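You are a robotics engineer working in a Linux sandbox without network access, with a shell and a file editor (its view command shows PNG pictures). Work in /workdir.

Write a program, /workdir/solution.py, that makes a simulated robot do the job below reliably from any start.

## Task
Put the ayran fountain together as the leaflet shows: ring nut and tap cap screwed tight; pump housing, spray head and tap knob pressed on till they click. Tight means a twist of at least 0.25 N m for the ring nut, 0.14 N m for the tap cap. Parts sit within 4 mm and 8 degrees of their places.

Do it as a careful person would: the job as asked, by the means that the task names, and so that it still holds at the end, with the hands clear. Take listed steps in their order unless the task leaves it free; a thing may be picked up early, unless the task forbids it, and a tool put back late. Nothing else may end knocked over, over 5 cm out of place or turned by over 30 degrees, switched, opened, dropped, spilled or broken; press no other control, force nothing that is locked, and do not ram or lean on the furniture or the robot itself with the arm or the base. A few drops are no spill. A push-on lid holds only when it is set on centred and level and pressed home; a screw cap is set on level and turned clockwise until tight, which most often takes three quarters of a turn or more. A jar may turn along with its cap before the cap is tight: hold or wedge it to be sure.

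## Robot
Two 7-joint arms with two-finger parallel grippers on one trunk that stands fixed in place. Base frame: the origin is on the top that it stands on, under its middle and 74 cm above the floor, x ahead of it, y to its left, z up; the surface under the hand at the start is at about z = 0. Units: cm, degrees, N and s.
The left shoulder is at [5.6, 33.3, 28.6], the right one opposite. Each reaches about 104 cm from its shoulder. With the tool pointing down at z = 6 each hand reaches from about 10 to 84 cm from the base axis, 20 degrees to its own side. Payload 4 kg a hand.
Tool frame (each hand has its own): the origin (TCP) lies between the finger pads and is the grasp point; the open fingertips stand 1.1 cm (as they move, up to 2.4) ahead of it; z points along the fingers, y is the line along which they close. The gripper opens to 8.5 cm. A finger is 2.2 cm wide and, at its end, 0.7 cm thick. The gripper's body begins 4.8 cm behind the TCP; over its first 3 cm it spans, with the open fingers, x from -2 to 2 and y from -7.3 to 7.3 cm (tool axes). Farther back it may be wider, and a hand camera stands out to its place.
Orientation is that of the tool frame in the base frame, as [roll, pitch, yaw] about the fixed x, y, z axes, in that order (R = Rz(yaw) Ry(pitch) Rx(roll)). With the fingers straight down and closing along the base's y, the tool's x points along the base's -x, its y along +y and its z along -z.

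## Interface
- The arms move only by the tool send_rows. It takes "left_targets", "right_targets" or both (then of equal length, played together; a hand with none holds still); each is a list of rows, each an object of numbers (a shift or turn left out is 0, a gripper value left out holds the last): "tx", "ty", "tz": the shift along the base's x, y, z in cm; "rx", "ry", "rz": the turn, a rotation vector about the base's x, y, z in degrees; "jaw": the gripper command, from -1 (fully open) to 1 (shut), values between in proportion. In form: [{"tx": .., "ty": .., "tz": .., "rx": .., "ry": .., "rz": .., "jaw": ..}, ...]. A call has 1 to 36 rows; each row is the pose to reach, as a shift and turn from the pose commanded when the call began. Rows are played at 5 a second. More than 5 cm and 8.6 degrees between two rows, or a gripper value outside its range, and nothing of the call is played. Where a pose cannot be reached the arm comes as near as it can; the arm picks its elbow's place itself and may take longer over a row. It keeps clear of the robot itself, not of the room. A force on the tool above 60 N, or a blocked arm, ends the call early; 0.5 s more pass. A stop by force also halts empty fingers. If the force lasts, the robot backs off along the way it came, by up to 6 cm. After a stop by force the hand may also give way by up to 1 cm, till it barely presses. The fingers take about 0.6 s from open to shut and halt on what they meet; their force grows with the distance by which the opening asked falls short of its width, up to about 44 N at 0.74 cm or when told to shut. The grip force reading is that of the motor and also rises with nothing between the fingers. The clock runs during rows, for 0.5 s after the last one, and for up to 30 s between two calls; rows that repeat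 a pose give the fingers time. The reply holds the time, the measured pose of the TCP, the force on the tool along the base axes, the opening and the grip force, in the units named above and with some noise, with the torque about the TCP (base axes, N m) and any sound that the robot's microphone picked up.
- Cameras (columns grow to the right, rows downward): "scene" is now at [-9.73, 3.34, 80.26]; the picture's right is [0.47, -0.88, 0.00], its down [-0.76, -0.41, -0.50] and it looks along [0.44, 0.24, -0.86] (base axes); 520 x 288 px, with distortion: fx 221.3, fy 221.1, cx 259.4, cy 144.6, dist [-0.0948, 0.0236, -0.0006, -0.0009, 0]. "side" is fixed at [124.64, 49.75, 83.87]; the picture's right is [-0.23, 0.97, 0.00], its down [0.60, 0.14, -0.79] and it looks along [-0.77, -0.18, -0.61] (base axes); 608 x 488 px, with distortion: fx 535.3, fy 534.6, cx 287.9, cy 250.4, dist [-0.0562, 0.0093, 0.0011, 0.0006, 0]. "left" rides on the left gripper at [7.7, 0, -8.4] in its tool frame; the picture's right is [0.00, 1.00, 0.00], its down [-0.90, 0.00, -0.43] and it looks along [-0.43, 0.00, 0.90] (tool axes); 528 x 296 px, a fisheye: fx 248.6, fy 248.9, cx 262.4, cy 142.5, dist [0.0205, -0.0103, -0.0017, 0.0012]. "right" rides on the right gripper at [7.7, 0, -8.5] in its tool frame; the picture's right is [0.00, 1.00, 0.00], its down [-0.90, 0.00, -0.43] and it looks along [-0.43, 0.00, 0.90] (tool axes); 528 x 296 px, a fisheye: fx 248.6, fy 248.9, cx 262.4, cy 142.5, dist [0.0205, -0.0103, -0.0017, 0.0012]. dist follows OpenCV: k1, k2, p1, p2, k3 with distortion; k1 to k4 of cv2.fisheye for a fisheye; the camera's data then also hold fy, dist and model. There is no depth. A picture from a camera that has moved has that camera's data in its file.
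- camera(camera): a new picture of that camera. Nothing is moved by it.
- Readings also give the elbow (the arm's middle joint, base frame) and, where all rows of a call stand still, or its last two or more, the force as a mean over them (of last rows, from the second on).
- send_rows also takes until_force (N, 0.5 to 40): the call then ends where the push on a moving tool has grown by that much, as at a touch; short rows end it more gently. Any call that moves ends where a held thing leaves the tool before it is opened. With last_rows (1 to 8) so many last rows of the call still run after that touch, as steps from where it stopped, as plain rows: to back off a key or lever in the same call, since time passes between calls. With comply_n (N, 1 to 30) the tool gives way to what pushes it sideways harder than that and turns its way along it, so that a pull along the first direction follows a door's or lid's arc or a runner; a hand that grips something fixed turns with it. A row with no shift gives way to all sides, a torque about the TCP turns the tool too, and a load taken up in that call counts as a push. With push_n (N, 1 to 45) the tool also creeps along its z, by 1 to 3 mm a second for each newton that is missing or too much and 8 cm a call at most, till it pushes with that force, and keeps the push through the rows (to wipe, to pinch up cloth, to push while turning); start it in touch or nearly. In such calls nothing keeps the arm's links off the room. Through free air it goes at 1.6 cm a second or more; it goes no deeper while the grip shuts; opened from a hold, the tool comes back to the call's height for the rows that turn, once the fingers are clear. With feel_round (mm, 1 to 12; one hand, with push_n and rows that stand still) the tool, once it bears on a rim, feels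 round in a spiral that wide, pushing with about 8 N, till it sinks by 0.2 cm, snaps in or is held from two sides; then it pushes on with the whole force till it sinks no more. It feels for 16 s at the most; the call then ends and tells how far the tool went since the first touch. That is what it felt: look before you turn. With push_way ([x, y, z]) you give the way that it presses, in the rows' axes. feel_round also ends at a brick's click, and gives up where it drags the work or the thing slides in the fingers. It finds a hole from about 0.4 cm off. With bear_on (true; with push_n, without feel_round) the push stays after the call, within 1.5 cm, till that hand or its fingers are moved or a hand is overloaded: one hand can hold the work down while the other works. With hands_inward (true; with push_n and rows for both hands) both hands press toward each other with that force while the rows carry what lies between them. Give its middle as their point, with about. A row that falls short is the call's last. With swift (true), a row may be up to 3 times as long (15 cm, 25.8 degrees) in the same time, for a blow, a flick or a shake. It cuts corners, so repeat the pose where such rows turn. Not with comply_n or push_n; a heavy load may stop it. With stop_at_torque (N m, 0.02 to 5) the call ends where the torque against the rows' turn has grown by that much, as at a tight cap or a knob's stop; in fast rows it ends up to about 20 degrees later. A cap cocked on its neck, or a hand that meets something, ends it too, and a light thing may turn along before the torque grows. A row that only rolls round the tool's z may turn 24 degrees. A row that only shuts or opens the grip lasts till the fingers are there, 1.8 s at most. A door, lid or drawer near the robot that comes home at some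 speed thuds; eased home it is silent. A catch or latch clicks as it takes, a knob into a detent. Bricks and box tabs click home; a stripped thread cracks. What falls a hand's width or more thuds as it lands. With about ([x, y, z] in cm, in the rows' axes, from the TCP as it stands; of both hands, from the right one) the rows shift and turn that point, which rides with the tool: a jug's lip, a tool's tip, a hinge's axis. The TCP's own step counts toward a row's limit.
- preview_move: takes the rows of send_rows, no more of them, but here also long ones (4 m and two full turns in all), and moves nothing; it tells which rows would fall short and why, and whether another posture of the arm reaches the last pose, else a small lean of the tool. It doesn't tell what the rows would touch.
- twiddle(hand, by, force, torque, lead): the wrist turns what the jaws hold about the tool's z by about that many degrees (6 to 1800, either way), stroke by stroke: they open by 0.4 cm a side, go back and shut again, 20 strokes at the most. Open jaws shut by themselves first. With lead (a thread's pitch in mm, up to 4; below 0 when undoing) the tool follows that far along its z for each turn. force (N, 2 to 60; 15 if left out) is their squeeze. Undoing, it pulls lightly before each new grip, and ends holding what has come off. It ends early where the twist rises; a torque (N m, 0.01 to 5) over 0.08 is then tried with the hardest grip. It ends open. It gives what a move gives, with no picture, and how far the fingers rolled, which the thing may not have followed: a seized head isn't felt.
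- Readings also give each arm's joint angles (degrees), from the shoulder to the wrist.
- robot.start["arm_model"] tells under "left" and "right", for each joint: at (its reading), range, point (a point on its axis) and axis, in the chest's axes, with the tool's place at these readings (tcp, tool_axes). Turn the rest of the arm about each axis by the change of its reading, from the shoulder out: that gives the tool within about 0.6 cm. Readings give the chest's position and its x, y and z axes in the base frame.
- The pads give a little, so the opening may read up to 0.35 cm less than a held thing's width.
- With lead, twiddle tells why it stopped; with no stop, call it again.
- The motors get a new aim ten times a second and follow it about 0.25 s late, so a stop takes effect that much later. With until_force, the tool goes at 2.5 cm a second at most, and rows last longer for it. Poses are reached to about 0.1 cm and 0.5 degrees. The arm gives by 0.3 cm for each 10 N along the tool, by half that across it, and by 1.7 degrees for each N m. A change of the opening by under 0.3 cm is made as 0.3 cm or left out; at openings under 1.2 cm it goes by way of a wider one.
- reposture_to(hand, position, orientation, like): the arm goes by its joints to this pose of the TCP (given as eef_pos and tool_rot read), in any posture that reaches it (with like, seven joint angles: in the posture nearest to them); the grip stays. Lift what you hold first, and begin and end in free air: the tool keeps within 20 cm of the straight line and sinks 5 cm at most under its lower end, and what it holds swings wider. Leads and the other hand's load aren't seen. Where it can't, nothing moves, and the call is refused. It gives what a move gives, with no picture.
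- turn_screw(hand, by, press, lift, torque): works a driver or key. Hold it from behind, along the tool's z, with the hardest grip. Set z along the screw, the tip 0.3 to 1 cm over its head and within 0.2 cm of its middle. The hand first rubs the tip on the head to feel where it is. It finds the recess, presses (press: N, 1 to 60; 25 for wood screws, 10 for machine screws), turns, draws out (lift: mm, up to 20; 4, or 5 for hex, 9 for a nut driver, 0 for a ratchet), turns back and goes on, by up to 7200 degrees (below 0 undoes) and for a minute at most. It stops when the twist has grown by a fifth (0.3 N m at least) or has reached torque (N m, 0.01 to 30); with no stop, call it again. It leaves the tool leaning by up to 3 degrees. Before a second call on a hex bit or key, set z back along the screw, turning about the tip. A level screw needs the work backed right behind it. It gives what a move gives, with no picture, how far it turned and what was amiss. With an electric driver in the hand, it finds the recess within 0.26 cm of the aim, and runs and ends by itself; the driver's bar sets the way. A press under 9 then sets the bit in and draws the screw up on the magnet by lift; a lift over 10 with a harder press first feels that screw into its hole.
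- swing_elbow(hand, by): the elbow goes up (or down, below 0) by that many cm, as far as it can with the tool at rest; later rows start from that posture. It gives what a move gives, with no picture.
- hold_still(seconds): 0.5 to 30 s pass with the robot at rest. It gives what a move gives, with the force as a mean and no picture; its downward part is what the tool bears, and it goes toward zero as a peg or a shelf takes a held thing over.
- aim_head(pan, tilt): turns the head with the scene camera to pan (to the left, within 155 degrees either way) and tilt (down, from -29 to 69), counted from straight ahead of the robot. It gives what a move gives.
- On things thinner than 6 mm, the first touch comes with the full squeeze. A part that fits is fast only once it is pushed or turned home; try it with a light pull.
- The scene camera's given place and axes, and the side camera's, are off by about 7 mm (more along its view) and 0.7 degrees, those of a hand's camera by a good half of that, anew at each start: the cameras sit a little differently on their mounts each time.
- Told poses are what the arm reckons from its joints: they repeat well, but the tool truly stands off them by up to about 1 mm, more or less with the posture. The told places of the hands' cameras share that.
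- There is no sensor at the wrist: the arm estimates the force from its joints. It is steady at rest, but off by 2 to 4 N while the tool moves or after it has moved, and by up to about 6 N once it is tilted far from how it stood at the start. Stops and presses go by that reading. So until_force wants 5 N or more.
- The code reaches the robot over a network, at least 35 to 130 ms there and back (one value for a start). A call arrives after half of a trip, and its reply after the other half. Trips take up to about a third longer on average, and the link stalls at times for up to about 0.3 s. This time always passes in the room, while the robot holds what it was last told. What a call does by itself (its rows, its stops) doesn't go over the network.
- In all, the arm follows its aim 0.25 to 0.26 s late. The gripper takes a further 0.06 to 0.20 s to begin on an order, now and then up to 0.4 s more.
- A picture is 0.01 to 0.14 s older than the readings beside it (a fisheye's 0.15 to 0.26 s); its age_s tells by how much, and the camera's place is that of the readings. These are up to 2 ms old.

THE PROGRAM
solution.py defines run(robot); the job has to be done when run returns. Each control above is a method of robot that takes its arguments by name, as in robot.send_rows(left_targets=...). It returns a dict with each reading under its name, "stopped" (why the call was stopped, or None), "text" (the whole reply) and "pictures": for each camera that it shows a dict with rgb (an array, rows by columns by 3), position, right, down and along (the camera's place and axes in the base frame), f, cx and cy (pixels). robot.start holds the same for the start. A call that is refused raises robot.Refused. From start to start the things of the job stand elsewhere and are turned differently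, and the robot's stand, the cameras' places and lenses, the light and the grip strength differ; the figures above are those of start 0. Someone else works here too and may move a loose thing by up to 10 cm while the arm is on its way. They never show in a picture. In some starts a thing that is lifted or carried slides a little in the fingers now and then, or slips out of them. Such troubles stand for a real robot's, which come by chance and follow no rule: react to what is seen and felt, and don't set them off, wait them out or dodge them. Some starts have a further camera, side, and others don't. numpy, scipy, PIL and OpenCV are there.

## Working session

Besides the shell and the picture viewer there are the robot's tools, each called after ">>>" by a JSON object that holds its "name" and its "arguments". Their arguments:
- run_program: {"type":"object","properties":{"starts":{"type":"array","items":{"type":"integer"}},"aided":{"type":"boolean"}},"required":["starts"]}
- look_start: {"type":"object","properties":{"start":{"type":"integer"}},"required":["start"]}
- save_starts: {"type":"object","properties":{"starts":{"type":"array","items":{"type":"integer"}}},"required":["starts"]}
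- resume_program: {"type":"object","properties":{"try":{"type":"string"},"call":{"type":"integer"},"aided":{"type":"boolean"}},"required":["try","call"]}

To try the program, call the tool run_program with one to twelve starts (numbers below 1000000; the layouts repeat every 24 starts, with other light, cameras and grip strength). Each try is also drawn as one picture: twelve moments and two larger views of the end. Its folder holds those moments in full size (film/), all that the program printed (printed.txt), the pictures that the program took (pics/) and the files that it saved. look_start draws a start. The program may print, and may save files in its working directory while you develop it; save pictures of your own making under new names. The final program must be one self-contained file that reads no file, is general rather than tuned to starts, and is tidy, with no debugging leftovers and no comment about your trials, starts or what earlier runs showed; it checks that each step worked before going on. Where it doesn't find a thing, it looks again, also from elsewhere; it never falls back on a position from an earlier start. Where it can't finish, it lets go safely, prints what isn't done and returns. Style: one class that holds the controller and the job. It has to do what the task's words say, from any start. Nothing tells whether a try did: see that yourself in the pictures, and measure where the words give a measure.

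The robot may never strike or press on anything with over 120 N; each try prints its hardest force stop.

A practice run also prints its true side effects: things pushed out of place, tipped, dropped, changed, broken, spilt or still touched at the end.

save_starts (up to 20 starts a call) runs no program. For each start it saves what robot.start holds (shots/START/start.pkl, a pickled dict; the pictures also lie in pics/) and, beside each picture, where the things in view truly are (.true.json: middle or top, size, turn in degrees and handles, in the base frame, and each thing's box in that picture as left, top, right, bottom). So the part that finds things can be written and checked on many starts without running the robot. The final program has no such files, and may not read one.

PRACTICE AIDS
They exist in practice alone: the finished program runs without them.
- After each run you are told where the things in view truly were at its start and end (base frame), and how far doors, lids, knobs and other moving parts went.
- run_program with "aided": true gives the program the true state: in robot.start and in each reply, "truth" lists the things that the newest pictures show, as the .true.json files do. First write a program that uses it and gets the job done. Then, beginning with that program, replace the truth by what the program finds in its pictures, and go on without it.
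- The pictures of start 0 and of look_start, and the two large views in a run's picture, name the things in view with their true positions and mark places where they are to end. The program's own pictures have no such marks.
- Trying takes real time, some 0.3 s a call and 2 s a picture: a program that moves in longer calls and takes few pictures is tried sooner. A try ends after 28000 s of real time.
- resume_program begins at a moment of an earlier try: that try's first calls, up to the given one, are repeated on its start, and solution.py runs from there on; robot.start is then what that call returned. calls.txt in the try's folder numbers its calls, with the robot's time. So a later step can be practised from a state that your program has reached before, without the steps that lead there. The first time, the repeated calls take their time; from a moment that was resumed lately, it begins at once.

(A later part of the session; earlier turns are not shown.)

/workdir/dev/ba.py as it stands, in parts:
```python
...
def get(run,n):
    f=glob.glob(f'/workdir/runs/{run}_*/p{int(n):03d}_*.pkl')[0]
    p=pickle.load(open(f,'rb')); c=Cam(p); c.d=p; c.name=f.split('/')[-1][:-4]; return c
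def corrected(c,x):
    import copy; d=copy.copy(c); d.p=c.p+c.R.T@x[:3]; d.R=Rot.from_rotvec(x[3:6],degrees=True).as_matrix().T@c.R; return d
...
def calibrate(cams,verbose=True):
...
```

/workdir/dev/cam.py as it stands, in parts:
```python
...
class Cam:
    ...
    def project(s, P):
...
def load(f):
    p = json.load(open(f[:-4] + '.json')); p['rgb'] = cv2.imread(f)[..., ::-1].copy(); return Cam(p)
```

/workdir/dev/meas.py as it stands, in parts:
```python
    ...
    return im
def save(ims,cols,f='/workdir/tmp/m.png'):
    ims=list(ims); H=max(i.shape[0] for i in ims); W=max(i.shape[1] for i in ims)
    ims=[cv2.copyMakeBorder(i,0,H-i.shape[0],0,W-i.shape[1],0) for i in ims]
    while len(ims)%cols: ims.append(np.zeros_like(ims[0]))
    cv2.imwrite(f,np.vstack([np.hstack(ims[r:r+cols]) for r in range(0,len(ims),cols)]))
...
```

>>> {"name": "run_program", "arguments": {"starts": [96,97,102,106,111,119], "aided": true}}

```text
start 96: the program ran to its end; ended at 162 s after 102 calls; force stops 0; side effects: none; picture: runs/018_start96/film.png
truly, at the start (base frame, cm): ayran fountain middle [29.7, 26.1, 9.4], turned 85.0 degrees; drip tray middle [50.3, 49.6, 1.1], turned 100.0 degrees; drip grid middle [49.5, 60.8, 1.0], turned 97.0 degrees; basin gasket middle [40.5, 44.0, 0.4], turned 79.0 degrees; copper basin middle [37.2, -4.9, 3.0], turned 80.0 degrees; impeller middle [33.7, 63.5, 0.9], turned 87.0 degrees; riser tube middle [22.2, 47.2, 5.8], turned 67.0 degrees; froth dish middle [23.6, 63.7, 1.7], turned 87.0 degrees; tap piston middle [24.5, 52.3, 4.6], turned 67.0 degrees; ring nut middle [36.3, 54.2, 0.8], turned 124.0 degrees; pump housing middle [40.6, 71.3, 2.6], turned 89.0 degrees; spray head middle [32.3, 70.8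, 1.4], turned 92.0 degrees; tap cap middle [52.0, 71.5, 0.8], turned 64.0 degrees; tap knob middle [38.0, 78.5, 1.2], turned 82.0 degrees; leaflet middle [-0.2, 61.8, 13.3], turned 72.0 degrees; drying block middle [23.3, 49.8, 1.4], turned 67.0 degrees
truly, at the end (base frame, cm): ayran fountain middle [29.7, 26.1, 9.4], turned 85.0 degrees; drip tray middle [50.3, 49.6, 1.1], turned 100.0 degrees; drip grid middle [49.5, 60.8, 1.0], turned 97.0 degrees; basin gasket middle [40.5, 44.0, 0.4], turned 79.0 degrees; copper basin middle [37.2, -4.9, 3.0], turned 80.0 degrees; impeller middle [33.7, 63.5, 0.9], turned 87.0 degrees; riser tube middle [22.2, 47.2, 5.8], turned 67.0 degrees; froth dish middle [23.6, 63.7, 1.7], turned 87.0 degrees; tap piston middle [24.5, 52.3, 4.6], turned 67.0 degrees; ring nut middle [36.3, 54.2, 0.8], turned 124.0 degrees; pump housing middle [40.6, 71.3, 2.6], turned 89.0 degrees; spray head middle [32.3, 70.8, 1.4], turned 92.0 degrees; tap cap middle [52.0, 71.5, 0.8], turned 64.0 degrees; tap knob middle [38.0, 78.5, 1.2], turned 82.0 degrees; drying block middle [23.3, 49.8, 1.4], turned 67.0 degrees; leaflet middle [-0.2, 61.8, 13.3], turned 72.0 degrees
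   > the left upper arm leant on something, up to 45 N

start 97: the program ran to its end; ended at 134 s after 107 calls; force stops 0; side effects: none; picture: runs/018_start97/film.png
truly, at the start (base frame, cm): ayran fountain middle [28.7, 25.4, 9.4], turned 90.0 degrees; drip tray middle [48.4, 44.6, 1.1], turned 89.0 degrees; drip grid middle [47.8, 57.4, 1.0], turned 105.0 degrees; basin gasket middle [39.2, 41.4, 0.4], turned 81.0 degrees; copper basin middle [32.4, -4.7, 3.0], turned 111.0 degrees; impeller middle [34.4, 63.4, 0.9], turned 90.0 degrees; riser tube middle [31.4, 45.5, 5.8], turned 99.0 degrees; froth dish middle [23.8, 60.9, 1.7], turned 83.0 degrees; tap piston middle [30.5, 51.1, 4.6], turned 99.0 degrees; ring nut middle [39.5, 54.9, 0.8], turned 89.0 degrees; pump housing middle [40.2, 71.7, 2.6], turned 84.0 degrees; spray head middle [31.9, 74.3, 1.4], turned 127.0 degrees; tap cap middle [48.9, 69.9, 0.8], turned 86.0 degrees; tap knob middle [50.1, 78.9, 1.2], turned 110.0 degrees; drying block middle [31.0, 48.3, 1.4], turned 99.0 degrees
truly, at the end (base frame, cm): ayran fountain middle [28.7, 25.4, 9.4], turned 90.0 degrees; drip tray middle [48.4, 44.6, 1.1], turned 89.0 degrees; drip grid middle [47.8, 57.4, 1.0], turned 105.0 degrees; basin gasket middle [39.2, 41.4, 0.4], turned 81.0 degrees; copper basin middle [32.4, -4.7, 3.0], turned 111.0 degrees; impeller middle [34.4, 63.4, 0.9], turned 90.0 degrees; riser tube middle [31.4, 45.5, 5.8], turned 99.0 degrees; froth dish middle [23.8, 60.9, 1.7], turned 83.0 degrees; tap piston middle [30.5, 51.1, 4.6], turned 99.0 degrees; ring nut middle [39.5, 54.9, 0.8], turned 89.0 degrees; pump housing middle [40.2, 71.7, 2.6], turned 84.0 degrees; spray head middle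 [31.9, 74.3, 1.4], turned 127.0 degrees; tap cap middle [48.9, 69.9, 0.8], turned 86.0 degrees; tap knob middle [50.1, 78.9, 1.2], turned 110.0 degrees; drying block middle [31.0, 48.3, 1.4], turned 99.0 degrees; leaflet middle [2.4, 62.1, 13.3], turned 89.0 degrees
 at the shoulder); short by 2.5 cm and 2.0 degrees)
   > left hand out of reach, approached as far as the arm can: row 1 (row 1: joint 1 at its end (1 is at the shoulder); short by 3.2 cm and 3.0 degrees)
   > left hand out of reach, approached as far as the arm can: row 1 (row 1: joint 1 at its end (1 is at the shoulder); short by 4.6 cm and 2.0 degrees)
   > left hand out of reach, approached as far as the arm can: row 1 (row 1: joint 1 at its end (1 is at the shoulder); short by 2.7 cm and 1.0 degrees)
   > left hand out of reach, approached as far as the arm can: row 1 (row 1: joint 1 at its end (1 is at the shoulder); short by 4.6 cm and 2.0 degrees)
   > left hand out of reach, approached as far as the arm can: row 1 (row 1: joint 1 at its end (1 is at the shoulder); short by 4.6 cm and 3.0 degrees)
   > left hand out of reach, approached as far as the arm can: row 1 (row 1: joint 1 at its end (1 is at the shoulder); short by 2.7 cm and 1.0 degrees)
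   > left hand out of reach, approached as far as the arm can: row 1 (row 1: joint 1 at its end (1 is at the shoulder); short by 4.5 cm and 3.0 degrees)
   > left hand out of reach, approached as far as the arm can: row 1 (row 1: joint 1 at its end (1 is at the shoulder); short by 3.9 cm and 2.0 degrees)
   > left hand out of reach, approached as far as the arm can: row 1 (row 1: joint 1 at its end (1 is at the shoulder); short by 2.5 cm and 1.0 degrees)
   > left hand out of reach, approached as far as the arm can: row 1 (row 1: joint 1 at its end (1 is at the shoulder); short by 4.1 cm and 1.0 degrees)
   > left hand out of reach, approached as far as the arm can: row 3 (row 3: joint 1 at its end (1 is at the shoulder); short by 3.8 cm and 1.0 degrees)
   > left hand out of reach, approached as far as the arm can: row 1 (row 1: joint 1 at its end (1 is at the shoulder); short by 2.0 cm and 1.0 degrees)
   > left hand out of reach, approached as far as the arm can: row 1 (row 1: joint 1 at its end (1 is at the shoulder); short by 3.0 cm and 1.0 degrees)
   > left hand out of reach, approached as far as the arm can: row 1 (row 1: joint 1 at its end (1 is at the shoulder); short by 2.7 cm and 3.0 degrees)
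   > left hand out of reach, approached as far as the arm can: row 1 (row 1: joint 1 at its end (1 is at the shoulder); short by 2.3 cm and 1.0 degrees)
   > left hand out of reach, approached as far as the arm can: row 1 (row 1: joint 1 at its end (1 is at the shoulder); short by 2.7 cm and 3.0 degrees)

start 102: the program ran to its end; ended at 109 s after 72 calls; force stops 0; side effects: none; picture: runs/018_start102/film.png
truly, at the start (base frame, cm): ayran fountain middle [30.9, 2.8, 9.4], turned 90.0 degrees; drip tray middle [39.5, 20.7, 1.1], turned 88.0 degrees; drip grid middle [40.4, 37.0, 1.0], turned 95.0 degrees; basin gasket middle [29.6, 23.6, 0.4], turned 81.0 degrees; copper basin middle [29.1, -24.4, 3.0], turned 84.0 degrees; impeller middle [22.1, 41.9, 0.9], turned 115.0 degrees; riser tube middle [6.3, 13.6, 5.8], turned 79.0 degrees; froth dish middle [17.6, 30.5, 1.7], turned 83.0 degrees; tap piston middle [7.3, 19.2, 4.6], turned 79.0 degrees; ring nut middle [29.5, 32.9, 0.8], turned 82.0 degrees; pump housing middle [21.6, 49.9, 2.6], turned 93.0 degrees; spray head middle [6.1, 41.9, 1.4], turned 116.0 degrees; tap cap middle [41.3, 49.7, 0.8], turned 80.0 degrees; tap knob middle [35.5, 55.3, 1.2], turned 72.0 degrees; drying block middle [6.8, 16.4, 1.4], turned 79.0 degrees
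truly, at the end (base frame, cm): ayran fountain middle [30.9, 2.8, 9.4], turned 90.0 degrees; drip tray middle [39.5, 20.7, 1.1], turned 88.0 degrees; drip grid middle [40.4, 37.0, 1.0], turned 95.0 degrees; basin gasket middle [29.6, 23.6, 0.4], turned 81.0 degrees; copper basin middle [29.1, -24.4, 3.0], turned 84.0 degrees; impeller middle [22.1, 41.9, 0.9], turned 115.0 degrees; riser tube middle [6.3, 13.6, 5.8], turned 79.0 degrees; froth dish middle [17.6, 30.5, 1.7], turned 83.0 degrees; tap piston middle [7.3, 19.2, 4.6], turned 79.0 degrees; ring nut middle [29.5, 32.9, 0.8], turned 82.0 degrees; pump housing middle [21.6, 49.9, 2.6], turned 93.0 degrees; spray head middle [6.1, 41.9, 1.4], turned 116.0 degrees; tap cap middle [41.3, 49.7, 0.8], turned 80.0 degrees; tap knob middle [35.5, 55.3, 1.2], turned 72.0 degrees; drying block middle [6.8, 16.4, 1.4], turned 79.0 degrees; leaflet middle [-11.8, 38.1, 13.3], turned 89.0 degrees
   > left hand out of reach, approached as far as the arm can: row 1 (row 1: the arm would meet the robot's body; short by 4.4 cm and 0.0 degrees)
   > left hand out of reach, approached as far as the arm can: row 3 (row 3: the arm would meet the robot's body; short by 1.0 cm and 8.0 degrees)
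   > left hand out of reach, approached as far as the arm can: row 1 (row 1: the arm would meet the robot's body; short by 0.4 cm and 8.0 degrees)

start 106: the program ran to its end; ended at 168 s after 107 calls; force stops 0; side effects: none; picture: runs/018_start106/film.png
truly, at the start (base frame, cm): ayran fountain middle [34.3, 28.9, 9.4], turned 87.0 degrees; drip tray middle [49.1, 46.9, 1.1], turned 91.0 degrees; drip grid middle [48.6, 57.4, 1.0], turned 95.0 degrees; basin gasket middle [37.7, 44.7, 0.4], turned 122.0 degrees; copper basin middle [28.2, -2.3, 3.0], turned 95.0 degrees; impeller middle [40.9, 64.2, 0.9], turned 95.0 degrees; riser tube middle [29.0, 44.0, 5.8], turned 85.0 degrees; froth dish middle [28.6, 61.6, 1.7], turned 89.0 degrees; tap piston middle [29.4, 49.6, 4.6], turned 85.0 degrees; ring nut middle [39.4, 54.8, 0.8], turned 59.0 degrees; pump housing middle [40.2, 71.3, 2.6], turned 95.0 degrees; spray head middle [31.8, 72.9, 1.4], turned 102.0 degrees; tap cap middle [47.1, 66.5, 0.8], turned 72.0 degrees; tap knob middle [46.1, 78.6, 1.2], turned 81.0 degrees; leaflet middle [6.9, 65.8, 13.3], turned 76.0 degrees; drying block middle [29.2, 46.8, 1.4], turned 85.0 degrees
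truly, at the end (base frame, cm): ayran fountain middle [34.3, 28.9, 9.4], turned 87.0 degrees; drip tray middle [49.1, 46.9, 1.1], turned 91.0 degrees; drip grid middle [48.6, 57.4, 1.0], turned 95.0 degrees; basin gasket middle [37.7, 44.7, 0.4], turned 122.0 degrees; copper basin middle [28.2, -2.3, 3.0], turned 95.0 degrees; impeller middle [40.9, 64.2, 0.9], turned 95.0 degrees; riser tube middle [29.0, 44.0, 5.8], turned 85.0 degrees; froth dish middle [28.6, 61.6, 1.7], turned 89.0 degrees; tap piston middle [29.4, 49.6, 4.6], turned 85.0 degrees; ring nut middle [39.4, 54.8, 0.8], turned 59.0 degrees; pump housing middle [40.2, 71.3, 2.6], turned 95.0 degrees; spray head middle [31.8, 72.9, 1.4], turned 102.0 degrees; tap cap middle [47.1, 66.5, 0.8], turned 72.0 degrees; tap knob middle [46.1, 78.6, 1.2], turned 81.0 degrees; drying block middle [29.2, 46.8, 1.4], turned 85.0 degrees; leaflet middle [6.9, 65.8, 13.3], turned 76.0 degrees

start 111: the program ran to its end; ended at 158 s after 97 calls; force stops 0; side effects: none; picture: runs/018_start111/film.png
truly, at the start (base frame, cm): ayran fountain middle [31.1, 23.2, 9.4], turned 91.0 degrees; drip tray middle [49.6, 43.3, 1.1], turned 101.0 degrees; drip grid middle [50.5, 60.8, 1.0], turned 75.0 degrees; basin gasket middle [37.4, 39.9, 0.4], turned 99.0 degrees; copper basin middle [25.0, -3.3, 3.0], turned 100.0 degrees; impeller middle [38.3, 61.2, 0.9], turned 81.0 degrees; riser tube middle [25.7, 44.8, 5.8], turned 122.0 degrees; froth dish middle [26.7, 61.7, 1.7], turned 79.0 degrees; tap piston middle [22.8, 49.5, 4.6], turned 122.0 degrees; ring nut middle [39.9, 54.0, 0.8], turned 83.0 degrees; pump housing middle [40.1, 70.5, 2.6], turned 81.0 degrees; spray head middle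 [28.6, 76.3, 1.4], turned 60.0 degrees; tap cap middle [47.7, 69.9, 0.8], turned 84.0 degrees; tap knob middle [40.3, 79.4, 1.2], turned 97.0 degrees; drying block middle [24.3, 47.2, 1.4], turned 122.0 degrees
truly, at the end (base frame, cm): ayran fountain middle [31.1, 23.2, 9.4], turned 91.0 degrees; drip tray middle [49.6, 43.3, 1.1], turned 101.0 degrees; drip grid middle [50.5, 60.8, 1.0], turned 75.0 degrees; basin gasket middle [37.4, 39.9, 0.4], turned 99.0 degrees; copper basin middle [25.0, -3.3, 3.0], turned 100.0 degrees; impeller middle [38.3, 61.2, 0.9], turned 81.0 degrees; riser tube middle [25.7, 44.8, 5.8], turned 122.0 degrees; froth dish middle [26.7, 61.7, 1.7], turned 79.0 degrees; tap piston middle [22.8, 49.5, 4.6], turned 122.0 degrees; ring nut middle [39.9, 54.0, 0.8], turned 83.0 degrees; pump housing middle [40.1, 70.5, 2.6], turned 81.0 degrees; spray head middle [28.6, 76.3, 1.4], turned 60.0 degrees; tap cap middle [47.7, 69.9, 0.8], turned 84.0 degrees; tap knob middle [40.3, 79.4, 1.2], turned 97.0 degrees; drying block middle [24.3, 47.2, 1.4], turned 122.0 degrees; leaflet middle [0.8, 63.6, 13.3], turned 96.0 degrees

start 119: the program ran to its end; ended at 184 s after 107 calls; force stops 0; side effects: none; picture: runs/018_start119/film.png
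truly, at the start (base frame, cm): ayran fountain middle [35.7, 27.5, 9.4], turned 91.0 degrees; drip tray middle [48.8, 46.0, 1.1], turned 92.0 degrees; drip grid middle [50.4, 57.3, 1.0], turned 100.0 degrees; basin gasket middle [40.8, 43.3, 0.4], turned 97.0 degrees; copper basin middle [36.1, -2.2, 3.0], turned 80.0 degrees; impeller middle [41.2, 64.7, 0.9], turned 79.0 degrees; riser tube middle [31.4, 41.8, 5.8], turned 93.0 degrees; froth dish middle [27.8, 60.6, 1.7], turned 76.0 degrees; tap piston middle [31.1, 47.4, 4.6], turned 93.0 degrees; ring nut middle [40.7, 53.9, 0.8], turned 81.0 degrees; pump housing middle [39.4, 76.0, 2.6], turned 109.0 degrees; spray head middle [27.9, 77.4, 1.4], turned 71.0 degrees; tap cap middle [47.6, 69.3, 0.8], turned 56.0 degrees; tap knob middle [50.0, 75.9, 1.2], turned 112.0 degrees; drying block middle [31.3, 44.6, 1.4], turned 93.0 degrees
truly, at the end (base frame, cm): ayran fountain middle [35.7, 27.5, 9.4], turned 91.0 degrees; drip tray middle [48.8, 46.0, 1.1], turned 92.0 degrees; drip grid middle [50.4, 57.3, 1.0], turned 100.0 degrees; basin gasket middle [40.8, 43.3, 0.4], turned 97.0 degrees; copper basin middle [36.1, -2.2, 3.0], turned 80.0 degrees; impeller middle [41.2, 64.7, 0.9], turned 79.0 degrees; riser tube middle [31.4, 41.8, 5.8], turned 93.0 degrees; froth dish middle [27.8, 60.6, 1.7], turned 76.0 degrees; tap piston middle [31.1, 47.4, 4.6], turned 93.0 degrees; ring nut middle [40.7, 53.9, 0.8], turned 81.0 degrees; pump housing middle [39.4, 76.0, 2.6], turned 109.0 degrees; spray head middle [27.9, 77.4, 1.4], turned 71.0 degrees; tap cap middle [47.6, 69.3, 0.8], turned 56.0 degrees; tap knob middle [50.0, 75.9, 1.2], turned 112.0 degrees; drying block middle [31.3, 44.6, 1.4], turned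 93.0 degrees; leaflet middle [5.1, 66.4, 13.3], turned 74.0 degrees
```

```bash
cd /workdir; ls runs; for d in runs/01[89]* runs/02*; do echo $d; cat $d/printed.txt | cut -c1-250 | head -20; done
```

```text
003_start0
004_start7
005_start7
006_start7
007_start7
008_start7
009_start7
010_start7
011_start7
012_start7
013_start7
014_start7
015_start7
016_start7
017_start7
018_start102
018_start106
018_start111
018_start119
018_start96
018_start97
runs/018_start102
   > left hand out of reach, approached as far as the arm can: row 1 (row 1: the arm would meet the robot's body; short by 4.4 cm and 0.0 degrees)
   > left hand out of reach, approached as far as the arm can: row 3 (row 3: the arm would meet the robot's body; short by 1.0 cm and 8.0 degrees)
   > left hand out of reach, approached as far as the arm can: row 1 (row 1: the arm would meet the robot's body; short by 0.4 cm and 8.0 degrees)
runs/018_start106
runs/018_start111
runs/018_start119
runs/018_start96
   > the left upper arm leant on something, up to 45 N
runs/018_start97
   > the left forearm leant on something, up to 53 N
   > left hand out of reach, approached as far as the arm can: row 1 (row 1: joint 1 at its end (1 is at the shoulder); short by 1.6 cm and 2.0 degrees)
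   > left hand out of reach, approached as far as the arm can: row 1 (row 1: joint 1 at its end (1 is at the shoulder); short by 2.5 cm and 2.0 degrees)
   > left hand out of reach, approached as far as the arm can: row 1 (row 1: joint 1 at its end (1 is at the shoulder); short by 3.2 cm and 3.0 degrees)
   > left hand out of reach, approached as far as the arm can: row 1 (row 1: joint 1 at its end (1 is at the shoulder); short by 4.6 cm and 2.0 degrees)
   > left hand out of reach, approached as far as the arm can: row 1 (row 1: joint 1 at its end (1 is at the shoulder); short by 2.7 cm and 1.0 degrees)
   > left hand out of reach, approached as far as the arm can: row 1 (row 1: joint 1 at its end (1 is at the shoulder); short by 4.6 cm and 2.0 degrees)
   > left hand out of reach, approached as far as the arm can: row 1 (row 1: joint 1 at its end (1 is at the shoulder); short by 4.6 cm and 3.0 degrees)
   > left hand out of reach, approached as far as the arm can: row 1 (row 1: joint 1 at its end (1 is at the shoulder); short by 2.7 cm and 1.0 degrees)
   > left hand out of reach, approached as far as the arm can: row 1 (row 1: joint 1 at its end (1 is at the shoulder); short by 4.5 cm and 3.0 degrees)
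   > left hand out of reach, approached as far as the arm can: row 1 (row 1: joint 1 at its end (1 is at the shoulder); short by 3.9 cm and 2.0 degrees)
   > left hand out of reach, approached as far as the arm can: row 1 (row 1: joint 1 at its end (1 is at the shoulder); short by 2.5 cm and 1.0 degrees)
   > left hand out of reach, approached as far as the arm can: row 1 (row 1: joint 1 at its end (1 is at the shoulder); short by 4.1 cm and 1.0 degrees)
   > left hand out of reach, approached as far as the arm can: row 3 (row 3: joint 1 at its end (1 is at the shoulder); short by 3.8 cm and 1.0 degrees)
   > left hand out of reach, approached as far as the arm can: row 1 (row 1: joint 1 at its end (1 is at the shoulder); short by 2.0 cm and 1.0 degrees)
   > left hand out of reach, approached as far as the arm can: row 1 (row 1: joint 1 at its end (1 is at the shoulder); short by 3.0 cm and 1.0 degrees)
   > left hand out of reach, approached as far as the arm can: row 1 (row 1: joint 1 at its end (1 is at the shoulder); short by 2.7 cm and 3.0 degrees)
   > left hand out of reach, approached as far as the arm can: row 1 (row 1: joint 1 at its end (1 is at the shoulder); short by 2.3 cm and 1.0 degrees)
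   > left hand out of reach, approached as far as the arm can: row 1 (row 1: joint 1 at its end (1 is at the shoulder); short by 2.7 cm and 3.0 degrees)
runs/02*cat: 'runs/02*/printed.txt': No such file or directory
```

```bash
cd /workdir && python - <<'E'
import pickle,glob,numpy as np
for s in (96,97):
    for f in sorted(glob.glob(f'runs/018_start{s}/p0*left*.pkl'))[:22]:
        p=pickle.load(open(f,'rb')); print(s,f.split('/')[-1][:-4],p['tcp'].round(0),p['q'])
E
```

```text
96 p002_left_survey [35. 75. 40.] [-53.3, 28.4, 4.6, 51.8, -2.3, 99.9, -33.2]
96 p003_left_survey [35. 50. 40.] [-32.9, 3.1, -2.3, 86.4, 0.1, 90.6, -59.3]
96 p004_left_survey [35. 25. 40.] [-10.5, -1.2, -24.9, 90.4, -0.4, 90.7, -104.3]
96 p005_left_survey [35. -0. 40.] [22.8, 21.9, -41.8, 67.7, 14.5, 95.3, -151.1]
96 p006_left_survey [ 35. -18.  40.] [55.3, 46.8, -28.2, 20.2, 22.3, 114.7, -155.7]
96 p007_left_survey [ 35. -15.  40.] [44.7, 44.3, -54.0, 33.8, 37.6, 111.2, 16.4]
96 p008_left_survey [35. 10. 40.] [-10.8, 18.2, -69.0, 79.4, 16.8, 94.0, 34.0]
96 p009_left_survey [35. 35. 40.] [-65.3, -4.0, -55.4, 91.4, -3.3, 90.7, 99.8]
96 p010_left_survey [35. 58. 40.] [-75.8, 14.0, -46.5, 77.9, 10.2, 92.3, 120.5]
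96 p011_left_cal [25. 26. 27.] [-69.7, -30.5, -51.5, 123.0, -24.1, 78.3, 118.0]
96 p012_left_cal [30. 23. 25.] [-99.3, -56.1, -55.0, 118.4, -43.4, 98.8, 52.5]
96 p013_left_cal [25. 26. 27.] [-103.1, -57.3, -41.0, 123.4, -35.0, 103.4, -21.3]
96 p014_left_cal [17. 20. 36.] [-76.5, -53.5, -28.2, 111.7, -25.1, 115.9, -42.7]
96 p015_left_cal [21. 34. 34.] [-49.5, -36.8, -9.8, 123.2, -15.7, 81.7, 41.3]
96 p016_left_cal [18. 31. 25.] [20.0, -24.1, 4.9, 134.6, 2.3, 69.5, 74.0]
96 p017_left_cal [25. 26. 26.] [14.0, 4.3, -14.2, 115.3, 6.7, 79.6, 14.1]
96 p018_left_cal [31. 32. 40.] [-3.1, -8.8, -3.9, 97.4, -0.5, 91.6, -45.6]
96 p019_left_basin [35. -1. 30.] [32.8, 21.1, -23.3, 83.7, 8.4, 76.9, -136.5]
96 p020_left_basin [33. -4. 26.] [26.7, 28.2, -42.8, 86.3, 19.7, 73.1, -61.8]
96 p021_left_basin [27. -3. 20.] [29.8, 27.3, -43.4, 100.6, 21.2, 60.5, -70.7]
96 p022_left_tray-high [50. 50. 19.] [-30.7, 29.6, -15.2, 90.8, 8.6, 60.7, 3.2]
96 p023_left_tray-low [50. 50.  7.] [-28.4, 39.7, -11.9, 99.7, 11.6, 41.4, 0.5]
97 p002_left_survey [35. 75. 40.] [-57.6, 28.8, -4.6, 51.4, 2.3, 100.0, -36.1]
97 p003_left_survey [35. 50. 40.] [-40.5, 3.1, -10.5, 86.3, 0.4, 90.4, -59.8]
97 p004_left_survey [35. 25. 40.] [-18.2, -1.1, -32.3, 90.3, -0.5, 90.7, -104.0]
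97 p005_left_survey [35.  0. 40.] [20.0, 23.4, -47.5, 67.3, 17.1, 96.3, -153.2]
97 p006_left_survey [ 35. -18.  40.] [55.0, 47.6, -32.0, 19.4, 25.6, 115.4, -156.2]
97 p007_left_survey [ 35. -15.  40.] [44.9, 45.3, -56.6, 32.4, 40.0, 112.8, 15.9]
97 p008_left_survey [35. 10. 40.] [-13.6, 21.7, -77.0, 79.5, 20.9, 95.3, 29.3]
97 p009_left_survey [35. 35. 40.] [-76.8, 28.8, -111.8, 91.5, 27.1, 98.6, 57.1]
97 p010_left_survey [35. 58. 40.] [-89.4, 38.4, -99.6, 77.2, 39.4, 106.0, 90.0]
97 p011_left_cal [24. 25. 27.] [-100.1, 17.6, -134.4, 123.5, 13.4, 69.9, 49.6]
97 p012_left_cal [29. 21. 25.] [-111.2, 2.1, -134.3, 119.1, 1.5, 62.4, -24.1]
97 p013_left_cal [24. 25. 27.] [-126.6, 13.5, -151.2, 124.0, 6.7, 68.3, -117.8]
97 p014_left_cal [16. 19. 36.] [-109.4, 20.3, -165.3, 111.8, 5.2, 88.0, -146.8]
97 p015_left_cal [20. 33. 34.] [-81.2, 47.8, -161.4, 123.6, 29.4, 99.9, -80.0]
97 p016_left_cal [20. 33. 34.] [-135.3, 38.8, -164.6, 123.7, 17.8, 81.6, -31.9]
97 p017_left_cal [24. 25. 26.] [-111.5, -5.7, -133.6, 115.2, 3.3, 79.3, 22.5]
97 p018_left_cal [30. 31. 40.] [-126.7, 12.3, -139.3, 97.3, 7.8, 92.3, -58.0]
97 p019_left_basin [28. -2. 30.] [-98.0, -19.0, -141.4, 88.5, -12.0, 77.0, -153.3]
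97 p020_left_basin [28. -6. 26.] [-101.3, -24.1, -148.9, 87.6, -12.8, 71.9, -66.9]
97 p021_left_basin [22. -9. 20.] [-94.5, -26.9, -150.6, 95.0, -14.6, 61.9, -73.0]
97 p022_left_tray-high [49. 45. 19.] [-165.0, -32.1, -129.3, 96.9, -27.4, 64.0, 44.9]
97 p023_left_tray-low [48. 45.  7.] [-167.7, -44.5, -132.4, 105.6, -42.9, 49.7, 57.6]
```

View /workdir/runs/018_start97/film.png

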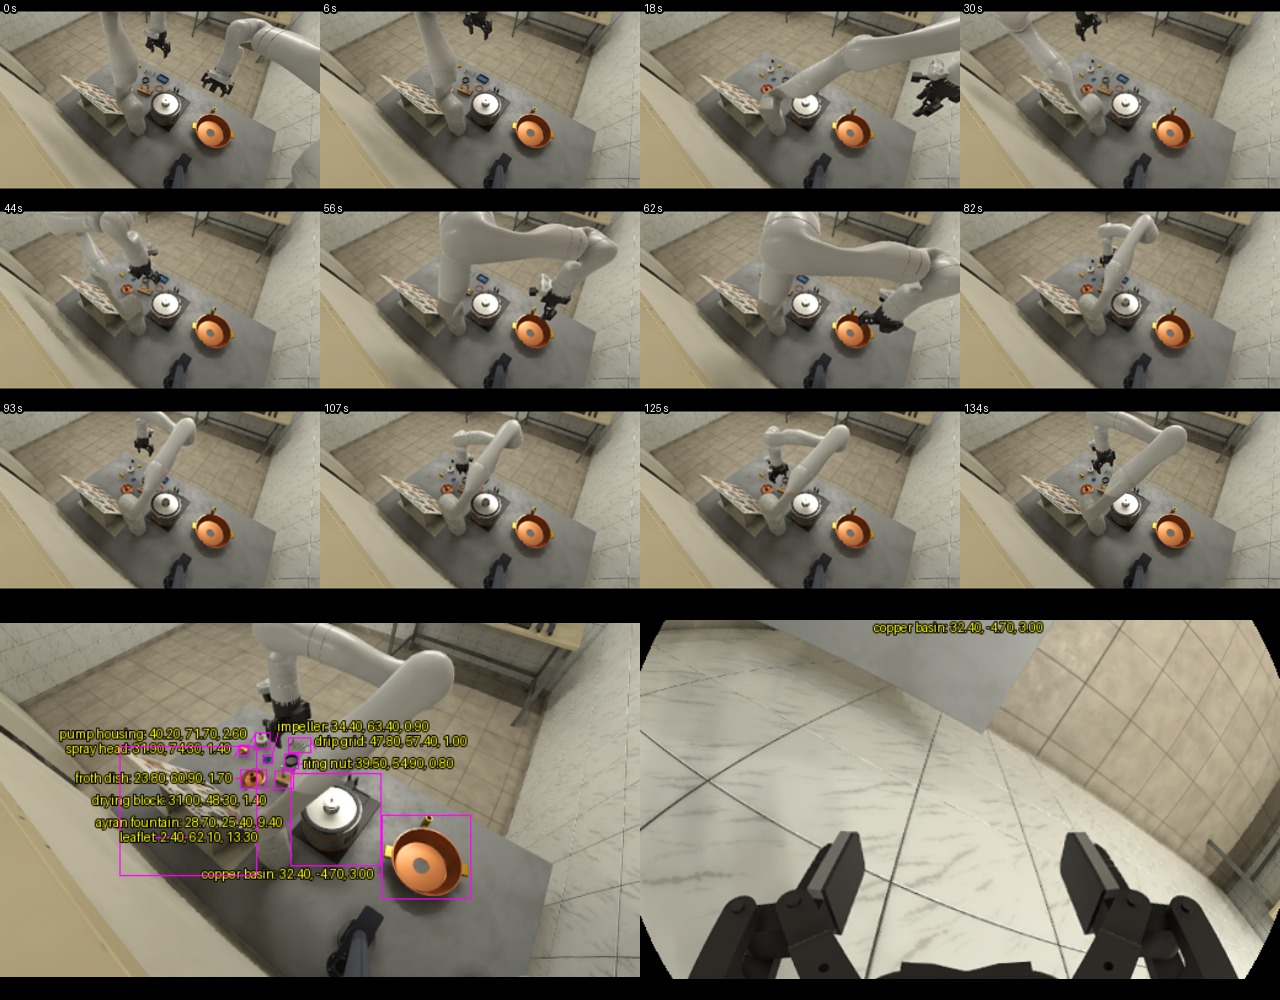

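```bash
cd /workdir && cat > tmp/pm.py <<'E'
import cv2, numpy as np, sys, pickle, glob
# pm.py cols scale crop(x0,y0,x1,y1|-) glob...
cols, sc, crop = int(sys.argv[1]), float(sys.argv[2]), sys.argv[3]
ims=[]
for g in sys.argv[4:]:
  for f in sorted(glob.glob(f'/workdir/runs/{g}*.pkl')):
    i=pickle.load(open(f,'rb'))['rgb'][...,::-1].copy()
    if crop!='-':
        x0,y0,x1,y1=map(int,crop.split(',')); i=i[y0:y1,x0:x1]
    i=cv2.resize(i,None,fx=sc,fy=sc,interpolation=cv2.INTER_CUBIC if sc>1 else cv2.INTER_AREA)
    cv2.putText(i,f.split('/')[-2].split('start')[1]+' '+f.split('/')[-1][1:-4].replace('_left',''),(4,12),0,0.4,(0,255,255),1); ims.append(i)
H=max(i.shape[0] for i in ims); W=max(i.shape[1] for i in ims)
ims=[cv2.copyMakeBorder(i,0,H-i.shape[0],0,W-i.shape[1],0) for i in ims]
while len(ims)%cols: ims.append(np.zeros_like(ims[0]))
cv2.imwrite('/workdir/tmp/m.png',np.vstack([np.hstack(ims[r:r+cols]) for r in range(0,len(ims),cols)]))
E
python tmp/pm.py 3 1 - '018_start106/p00[2-4]' '018_start106/p00[89]' '018_start106/p010' '018_start111/p00[28]' '018_start119/p002' '018_start102/p00[349]'
```

```text
(no output)
```

View /workdir/tmp/m.png

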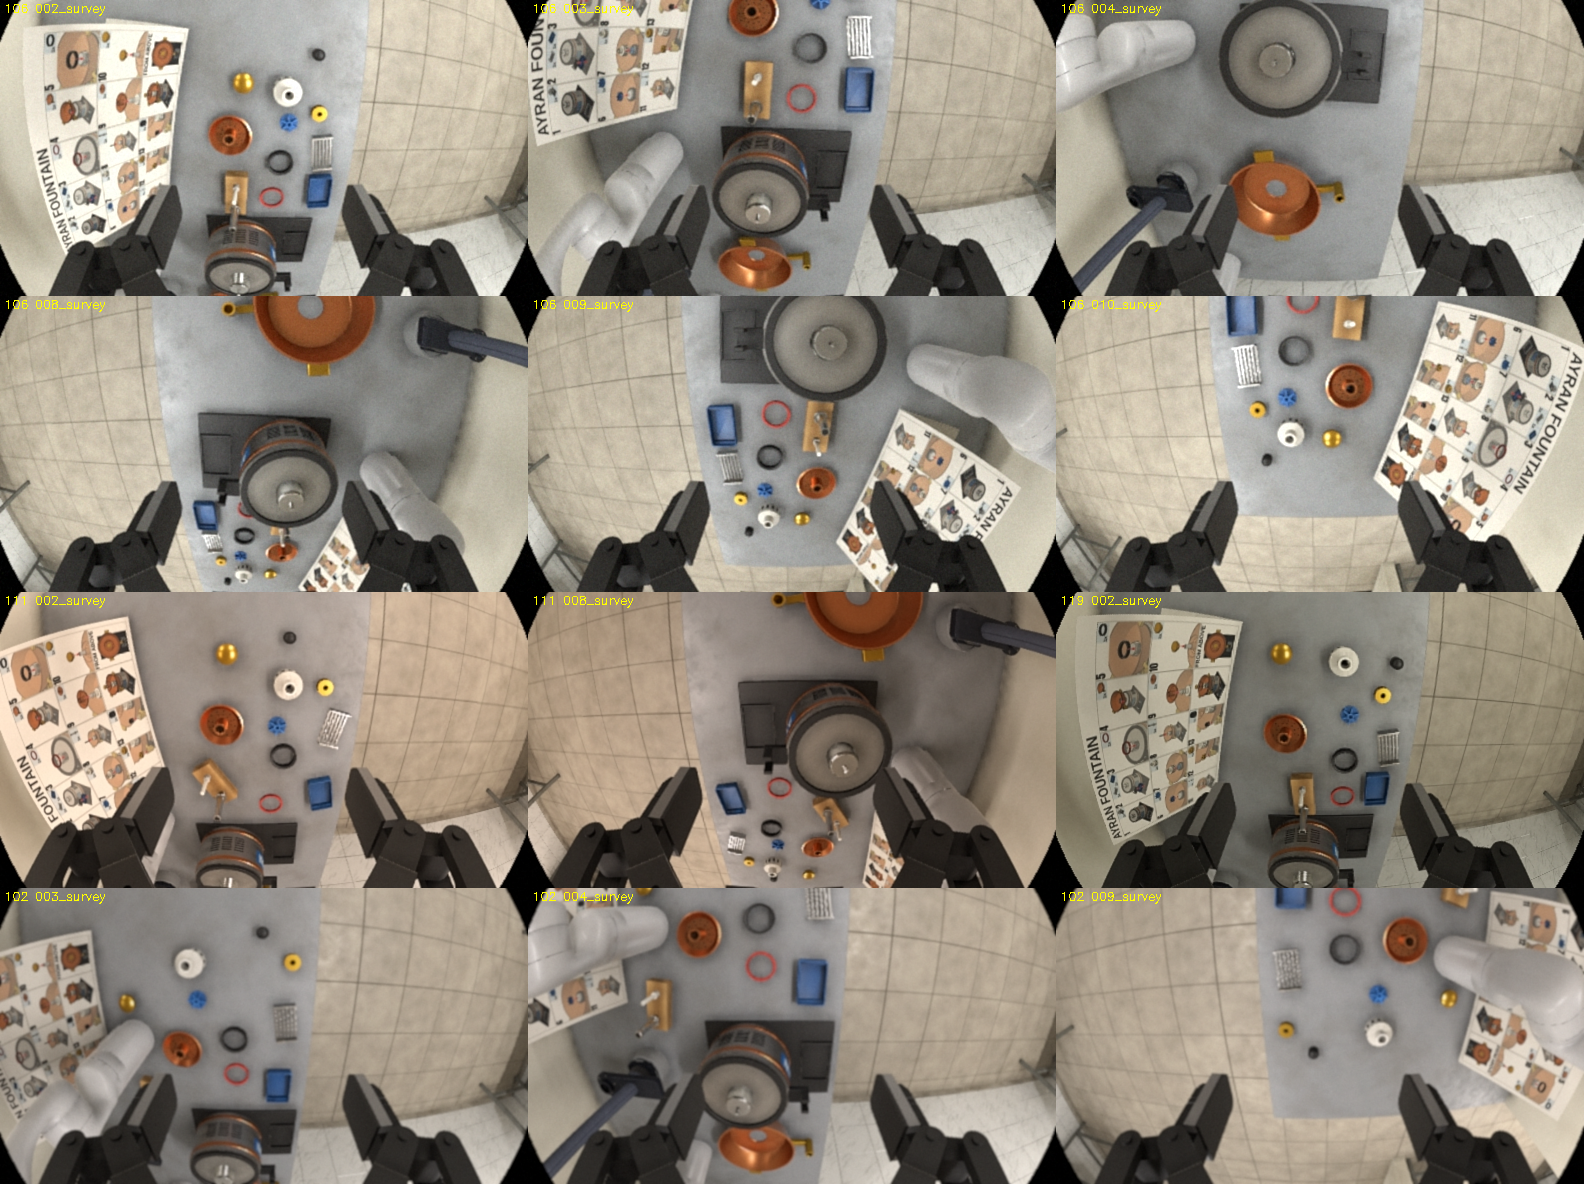

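```bash
cd /workdir && cat > dev/data.py <<'E'
import sys; sys.path.insert(0,'/workdir/dev')
from cam import *
import pickle, glob
def cams(pat):
    o=[]
    for f in sorted(glob.glob(f'/workdir/runs/{pat}*.pkl')):
        p=pickle.load(open(f,'rb')); c=Cam(p); c.d=p; c.name=f.split('/')[-1][:-4]; o.append(c)
    return o
def U(a): return np.array([np.cos(np.radians(a)), np.sin(np.radians(a)), 0])
E
cat > tmp/a.py <<'E'
import sys; sys.path.insert(0,'/workdir/dev')
from data import *
np.set_printoptions(suppress=True,precision=2,linewidth=200)
S={'drip tray':(0,2.2,1),'basin gasket':(2.6,2.75,.7),'impeller':(.8,1.5,.8),'froth dish':(1.6,4.2,.8),'ring nut':(2.55,2.75,1.3),'pump housing':(1.4,2.3,3),'spray head':(0,1.5,2.3),'tap cap':(.8,1.3,1.6),'tap knob':(0,.9,2),'drying block':(0,1.7,2.7),'copper basin':(3.5,9.5,2),'drip grid':(0,2,.3),'ayran fountain':(7.7,8.2,14.3)}
from ba import calibrate, corrected
res={n:[] for n in S}; X={}
for s in (96,97,102,106,111,119):
    C=cams(f'018_start{s}/p*survey'); T=cams(f'018_start{s}/p*left')[-1].d['truth']
    x=calibrate(C+cams(f'018_start{s}/p*cal')); X[s]=x; C=[corrected(c,x) for c in C]
    g=np.array([(x,y,0) for x in range(12,44) for y in range(-30,80)],float); v=[]
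    for c in C:
        u=c.project(g); ok=(u[:,0]>20)&(u[:,0]<508)&(u[:,1]>0)&(u[:,1]<165); v.append(c.rgb[u[ok,1].astype(int),u[ok,0].astype(int)])
    ref=np.median(np.concatenate(v),0); print(s,ref,[np.median(w,0)[1] for w in v])
    for n,(r0,r1,z) in S.items():
        t=T[n]; o=np.array([*t['centre'][:2],0])-U(t['yaw']-90)*{'copper basin':2.7,'ayran fountain':4.5}.get(n,0)
        P=np.array([o+U(a)*r+[0,0,z] for a in range(0,360,15) for r in np.linspace(r0,r1,4)]); v=[]
        for c in C:
            u=c.project(P); d=P-c.p; ok=(u[:,0]>20)&(u[:,0]<508)&(u[:,1]>0)&(u[:,1]<165)&(np.hypot(d[:,0],d[:,1])<-d[:,2]*.7); v.append(c.rgb[u[ok,1].round().astype(int),u[ok,0].round().astype(int)])
        v=np.log((np.concatenate(v)+8.)/(ref+8)); f=np.c_[v.max(1),v[:,0]-v[:,1],v[:,1]-v[:,2]]
        res[n].append(np.percentile(f,[10,50,90],0).T.ravel())
pickle.dump(X,open('tmp/X.pkl','wb'))
for n in S: r=np.array(res[n]); print(f'{n:15s} V',r[:,0].min().round(2),np.median(r[:,1]).round(2),r[:,2].max().round(2),' R-G',r[:,3].min().round(2),np.median(r[:,4]).round(2),r[:,5].max().round(2),' G-B',r[:,6].min().round(2),np.median(r[:,7]).round(2),r[:,8].max().round(2))
E
python tmp/a.py
```

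```text
n 7240 inl 3395 med 0.21822770030847988 x [ 0.03 -0.56  0.22 -0.13 -0.27  0.38] sd [0.01 0.02 0.03 0.01 0.01 0.01]
96 [91. 89. 88.] [np.float64(103.0), np.float64(100.0), np.float64(77.0), np.float64(88.0), np.float64(91.0), np.float64(91.0), np.float64(64.0), np.float64(84.0), np.float64(109.0)]
n 5192 inl 3422 med 0.18004213782211909 x [ 0.14  0.22 -0.54 -0.16 -0.2   0.07] sd [0.01 0.02 0.03 0.01 0.01 0.01]
97 [111. 105.  96.] [np.float64(126.0), np.float64(108.0), np.float64(87.0), np.float64(91.0), np.float64(107.0), np.float64(104.0), np.float64(78.0), np.float64(108.0), np.float64(129.0)]
n 4887 inl 3370 med 0.32017495798778994 x [ 0.02 -0.07 -0.21 -0.13  0.67 -0.24] sd [0.01 0.04 0.08 0.01 0.01 0.02]
102 [135. 127. 125.] [np.float64(163.0), np.float64(137.0), np.float64(118.0), np.float64(97.0), np.float64(81.0), np.float64(83.0), np.float64(111.0), np.float64(140.5), np.float64(154.0)]
n 5186 inl 3167 med 0.21322834634881724 x [-0.09 -0.09 -0.13 -0.12  0.68  0.05] sd [0.01 0.02 0.03 0.01 0.01 0.01]
106 [136. 129. 124.] [np.float64(154.0), np.float64(125.0), np.float64(118.0), np.float64(131.0), np.float64(132.0), np.float64(137.0), np.float64(98.0), np.float64(121.0), np.float64(148.0)]
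n 5686 inl 3423 med 0.18833503384881667 x [ 0.17  0.42  0.69 -0.09 -0.04 -0.2 ] sd [0.01 0.02 0.04 0.01 0.01 0.01]
111 [121. 105.  95.] [np.float64(140.0), np.float64(110.0), np.float64(95.0), np.float64(91.0), np.float64(97.0), np.float64(104.0), np.float64(67.0), np.float64(111.0), np.float64(124.0)]
n 6968 inl 3457 med 0.17902103585436502 x [ 0.08 -0.36  0.29 -0.05  0.   -0.23] sd [0.01 0.01 0.03 0.01 0.01 0.01]
119 [100.  94.  86.] [np.float64(110.0), np.float64(105.0), np.float64(87.0), np.float64(89.0), np.float64(101.0), np.float64(94.0), np.float64(69.0), np.float64(96.0), np.float64(103.0)]
drip tray       V -0.08 0.33 0.48  R-G -0.33 -0.24 -0.18  G-B -0.37 -0.3 -0.24
basin gasket    V 0.03 0.24 0.4  R-G 0.28 0.56 0.7  G-B -0.01 0.02 0.07
impeller        V -0.02 0.27 0.5  R-G -0.68 -0.49 -0.35  G-B -0.53 -0.44 -0.37
froth dish      V -0.3 -0.04 0.2  R-G 0.38 0.51 0.71  G-B 0.31 0.51 0.68
ring nut        V -0.84 -0.43 -0.12  R-G -0.07 -0.04 -0.01  G-B -0.04 -0.01 0.03
pump housing    V 0.32 0.64 0.79  R-G -0.07 -0.02 -0.01  G-B -0.04 0.02 0.06
spray head      V -0.04 0.21 0.8  R-G 0.06 0.23 0.27  G-B 0.49 1.11 1.26
tap cap         V 0.21 0.58 0.98  R-G -0.08 0.09 0.2  G-B 0.29 0.77 0.94
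tap knob        V -0.82 -0.43 -0.11  R-G -0.06 -0.04 -0.01  G-B -0.04 -0.01 0.04
drying block    V -0.34 0.19 0.4  R-G -0.04 0.21 0.27  G-B 0.0 0.39 0.48
copper basin    V -0.29 0.03 0.26  R-G 0.43 0.48 0.72  G-B 0.44 0.51 0.7
drip grid       V -0.08 0.36 0.93  R-G -0.09 -0.04 -0.01  G-B -0.06 -0.01 0.04
ayran fountain  V -1.01 -0.84 -0.51  R-G -0.05 -0.01 0.03  G-B -0.02 0.02 0.07
```

```bash
cd /workdir && python tmp/pm.py 6 1.5 164,30,364,230 '018_start*/p*grid-low' '018_start*/p*grid-high' '018_start*/p*tray-low' '018_start*/p*riser-low' '018_start*/p*tube-low' '018_start*/p*piston-low'
```

```text
(no output)
```

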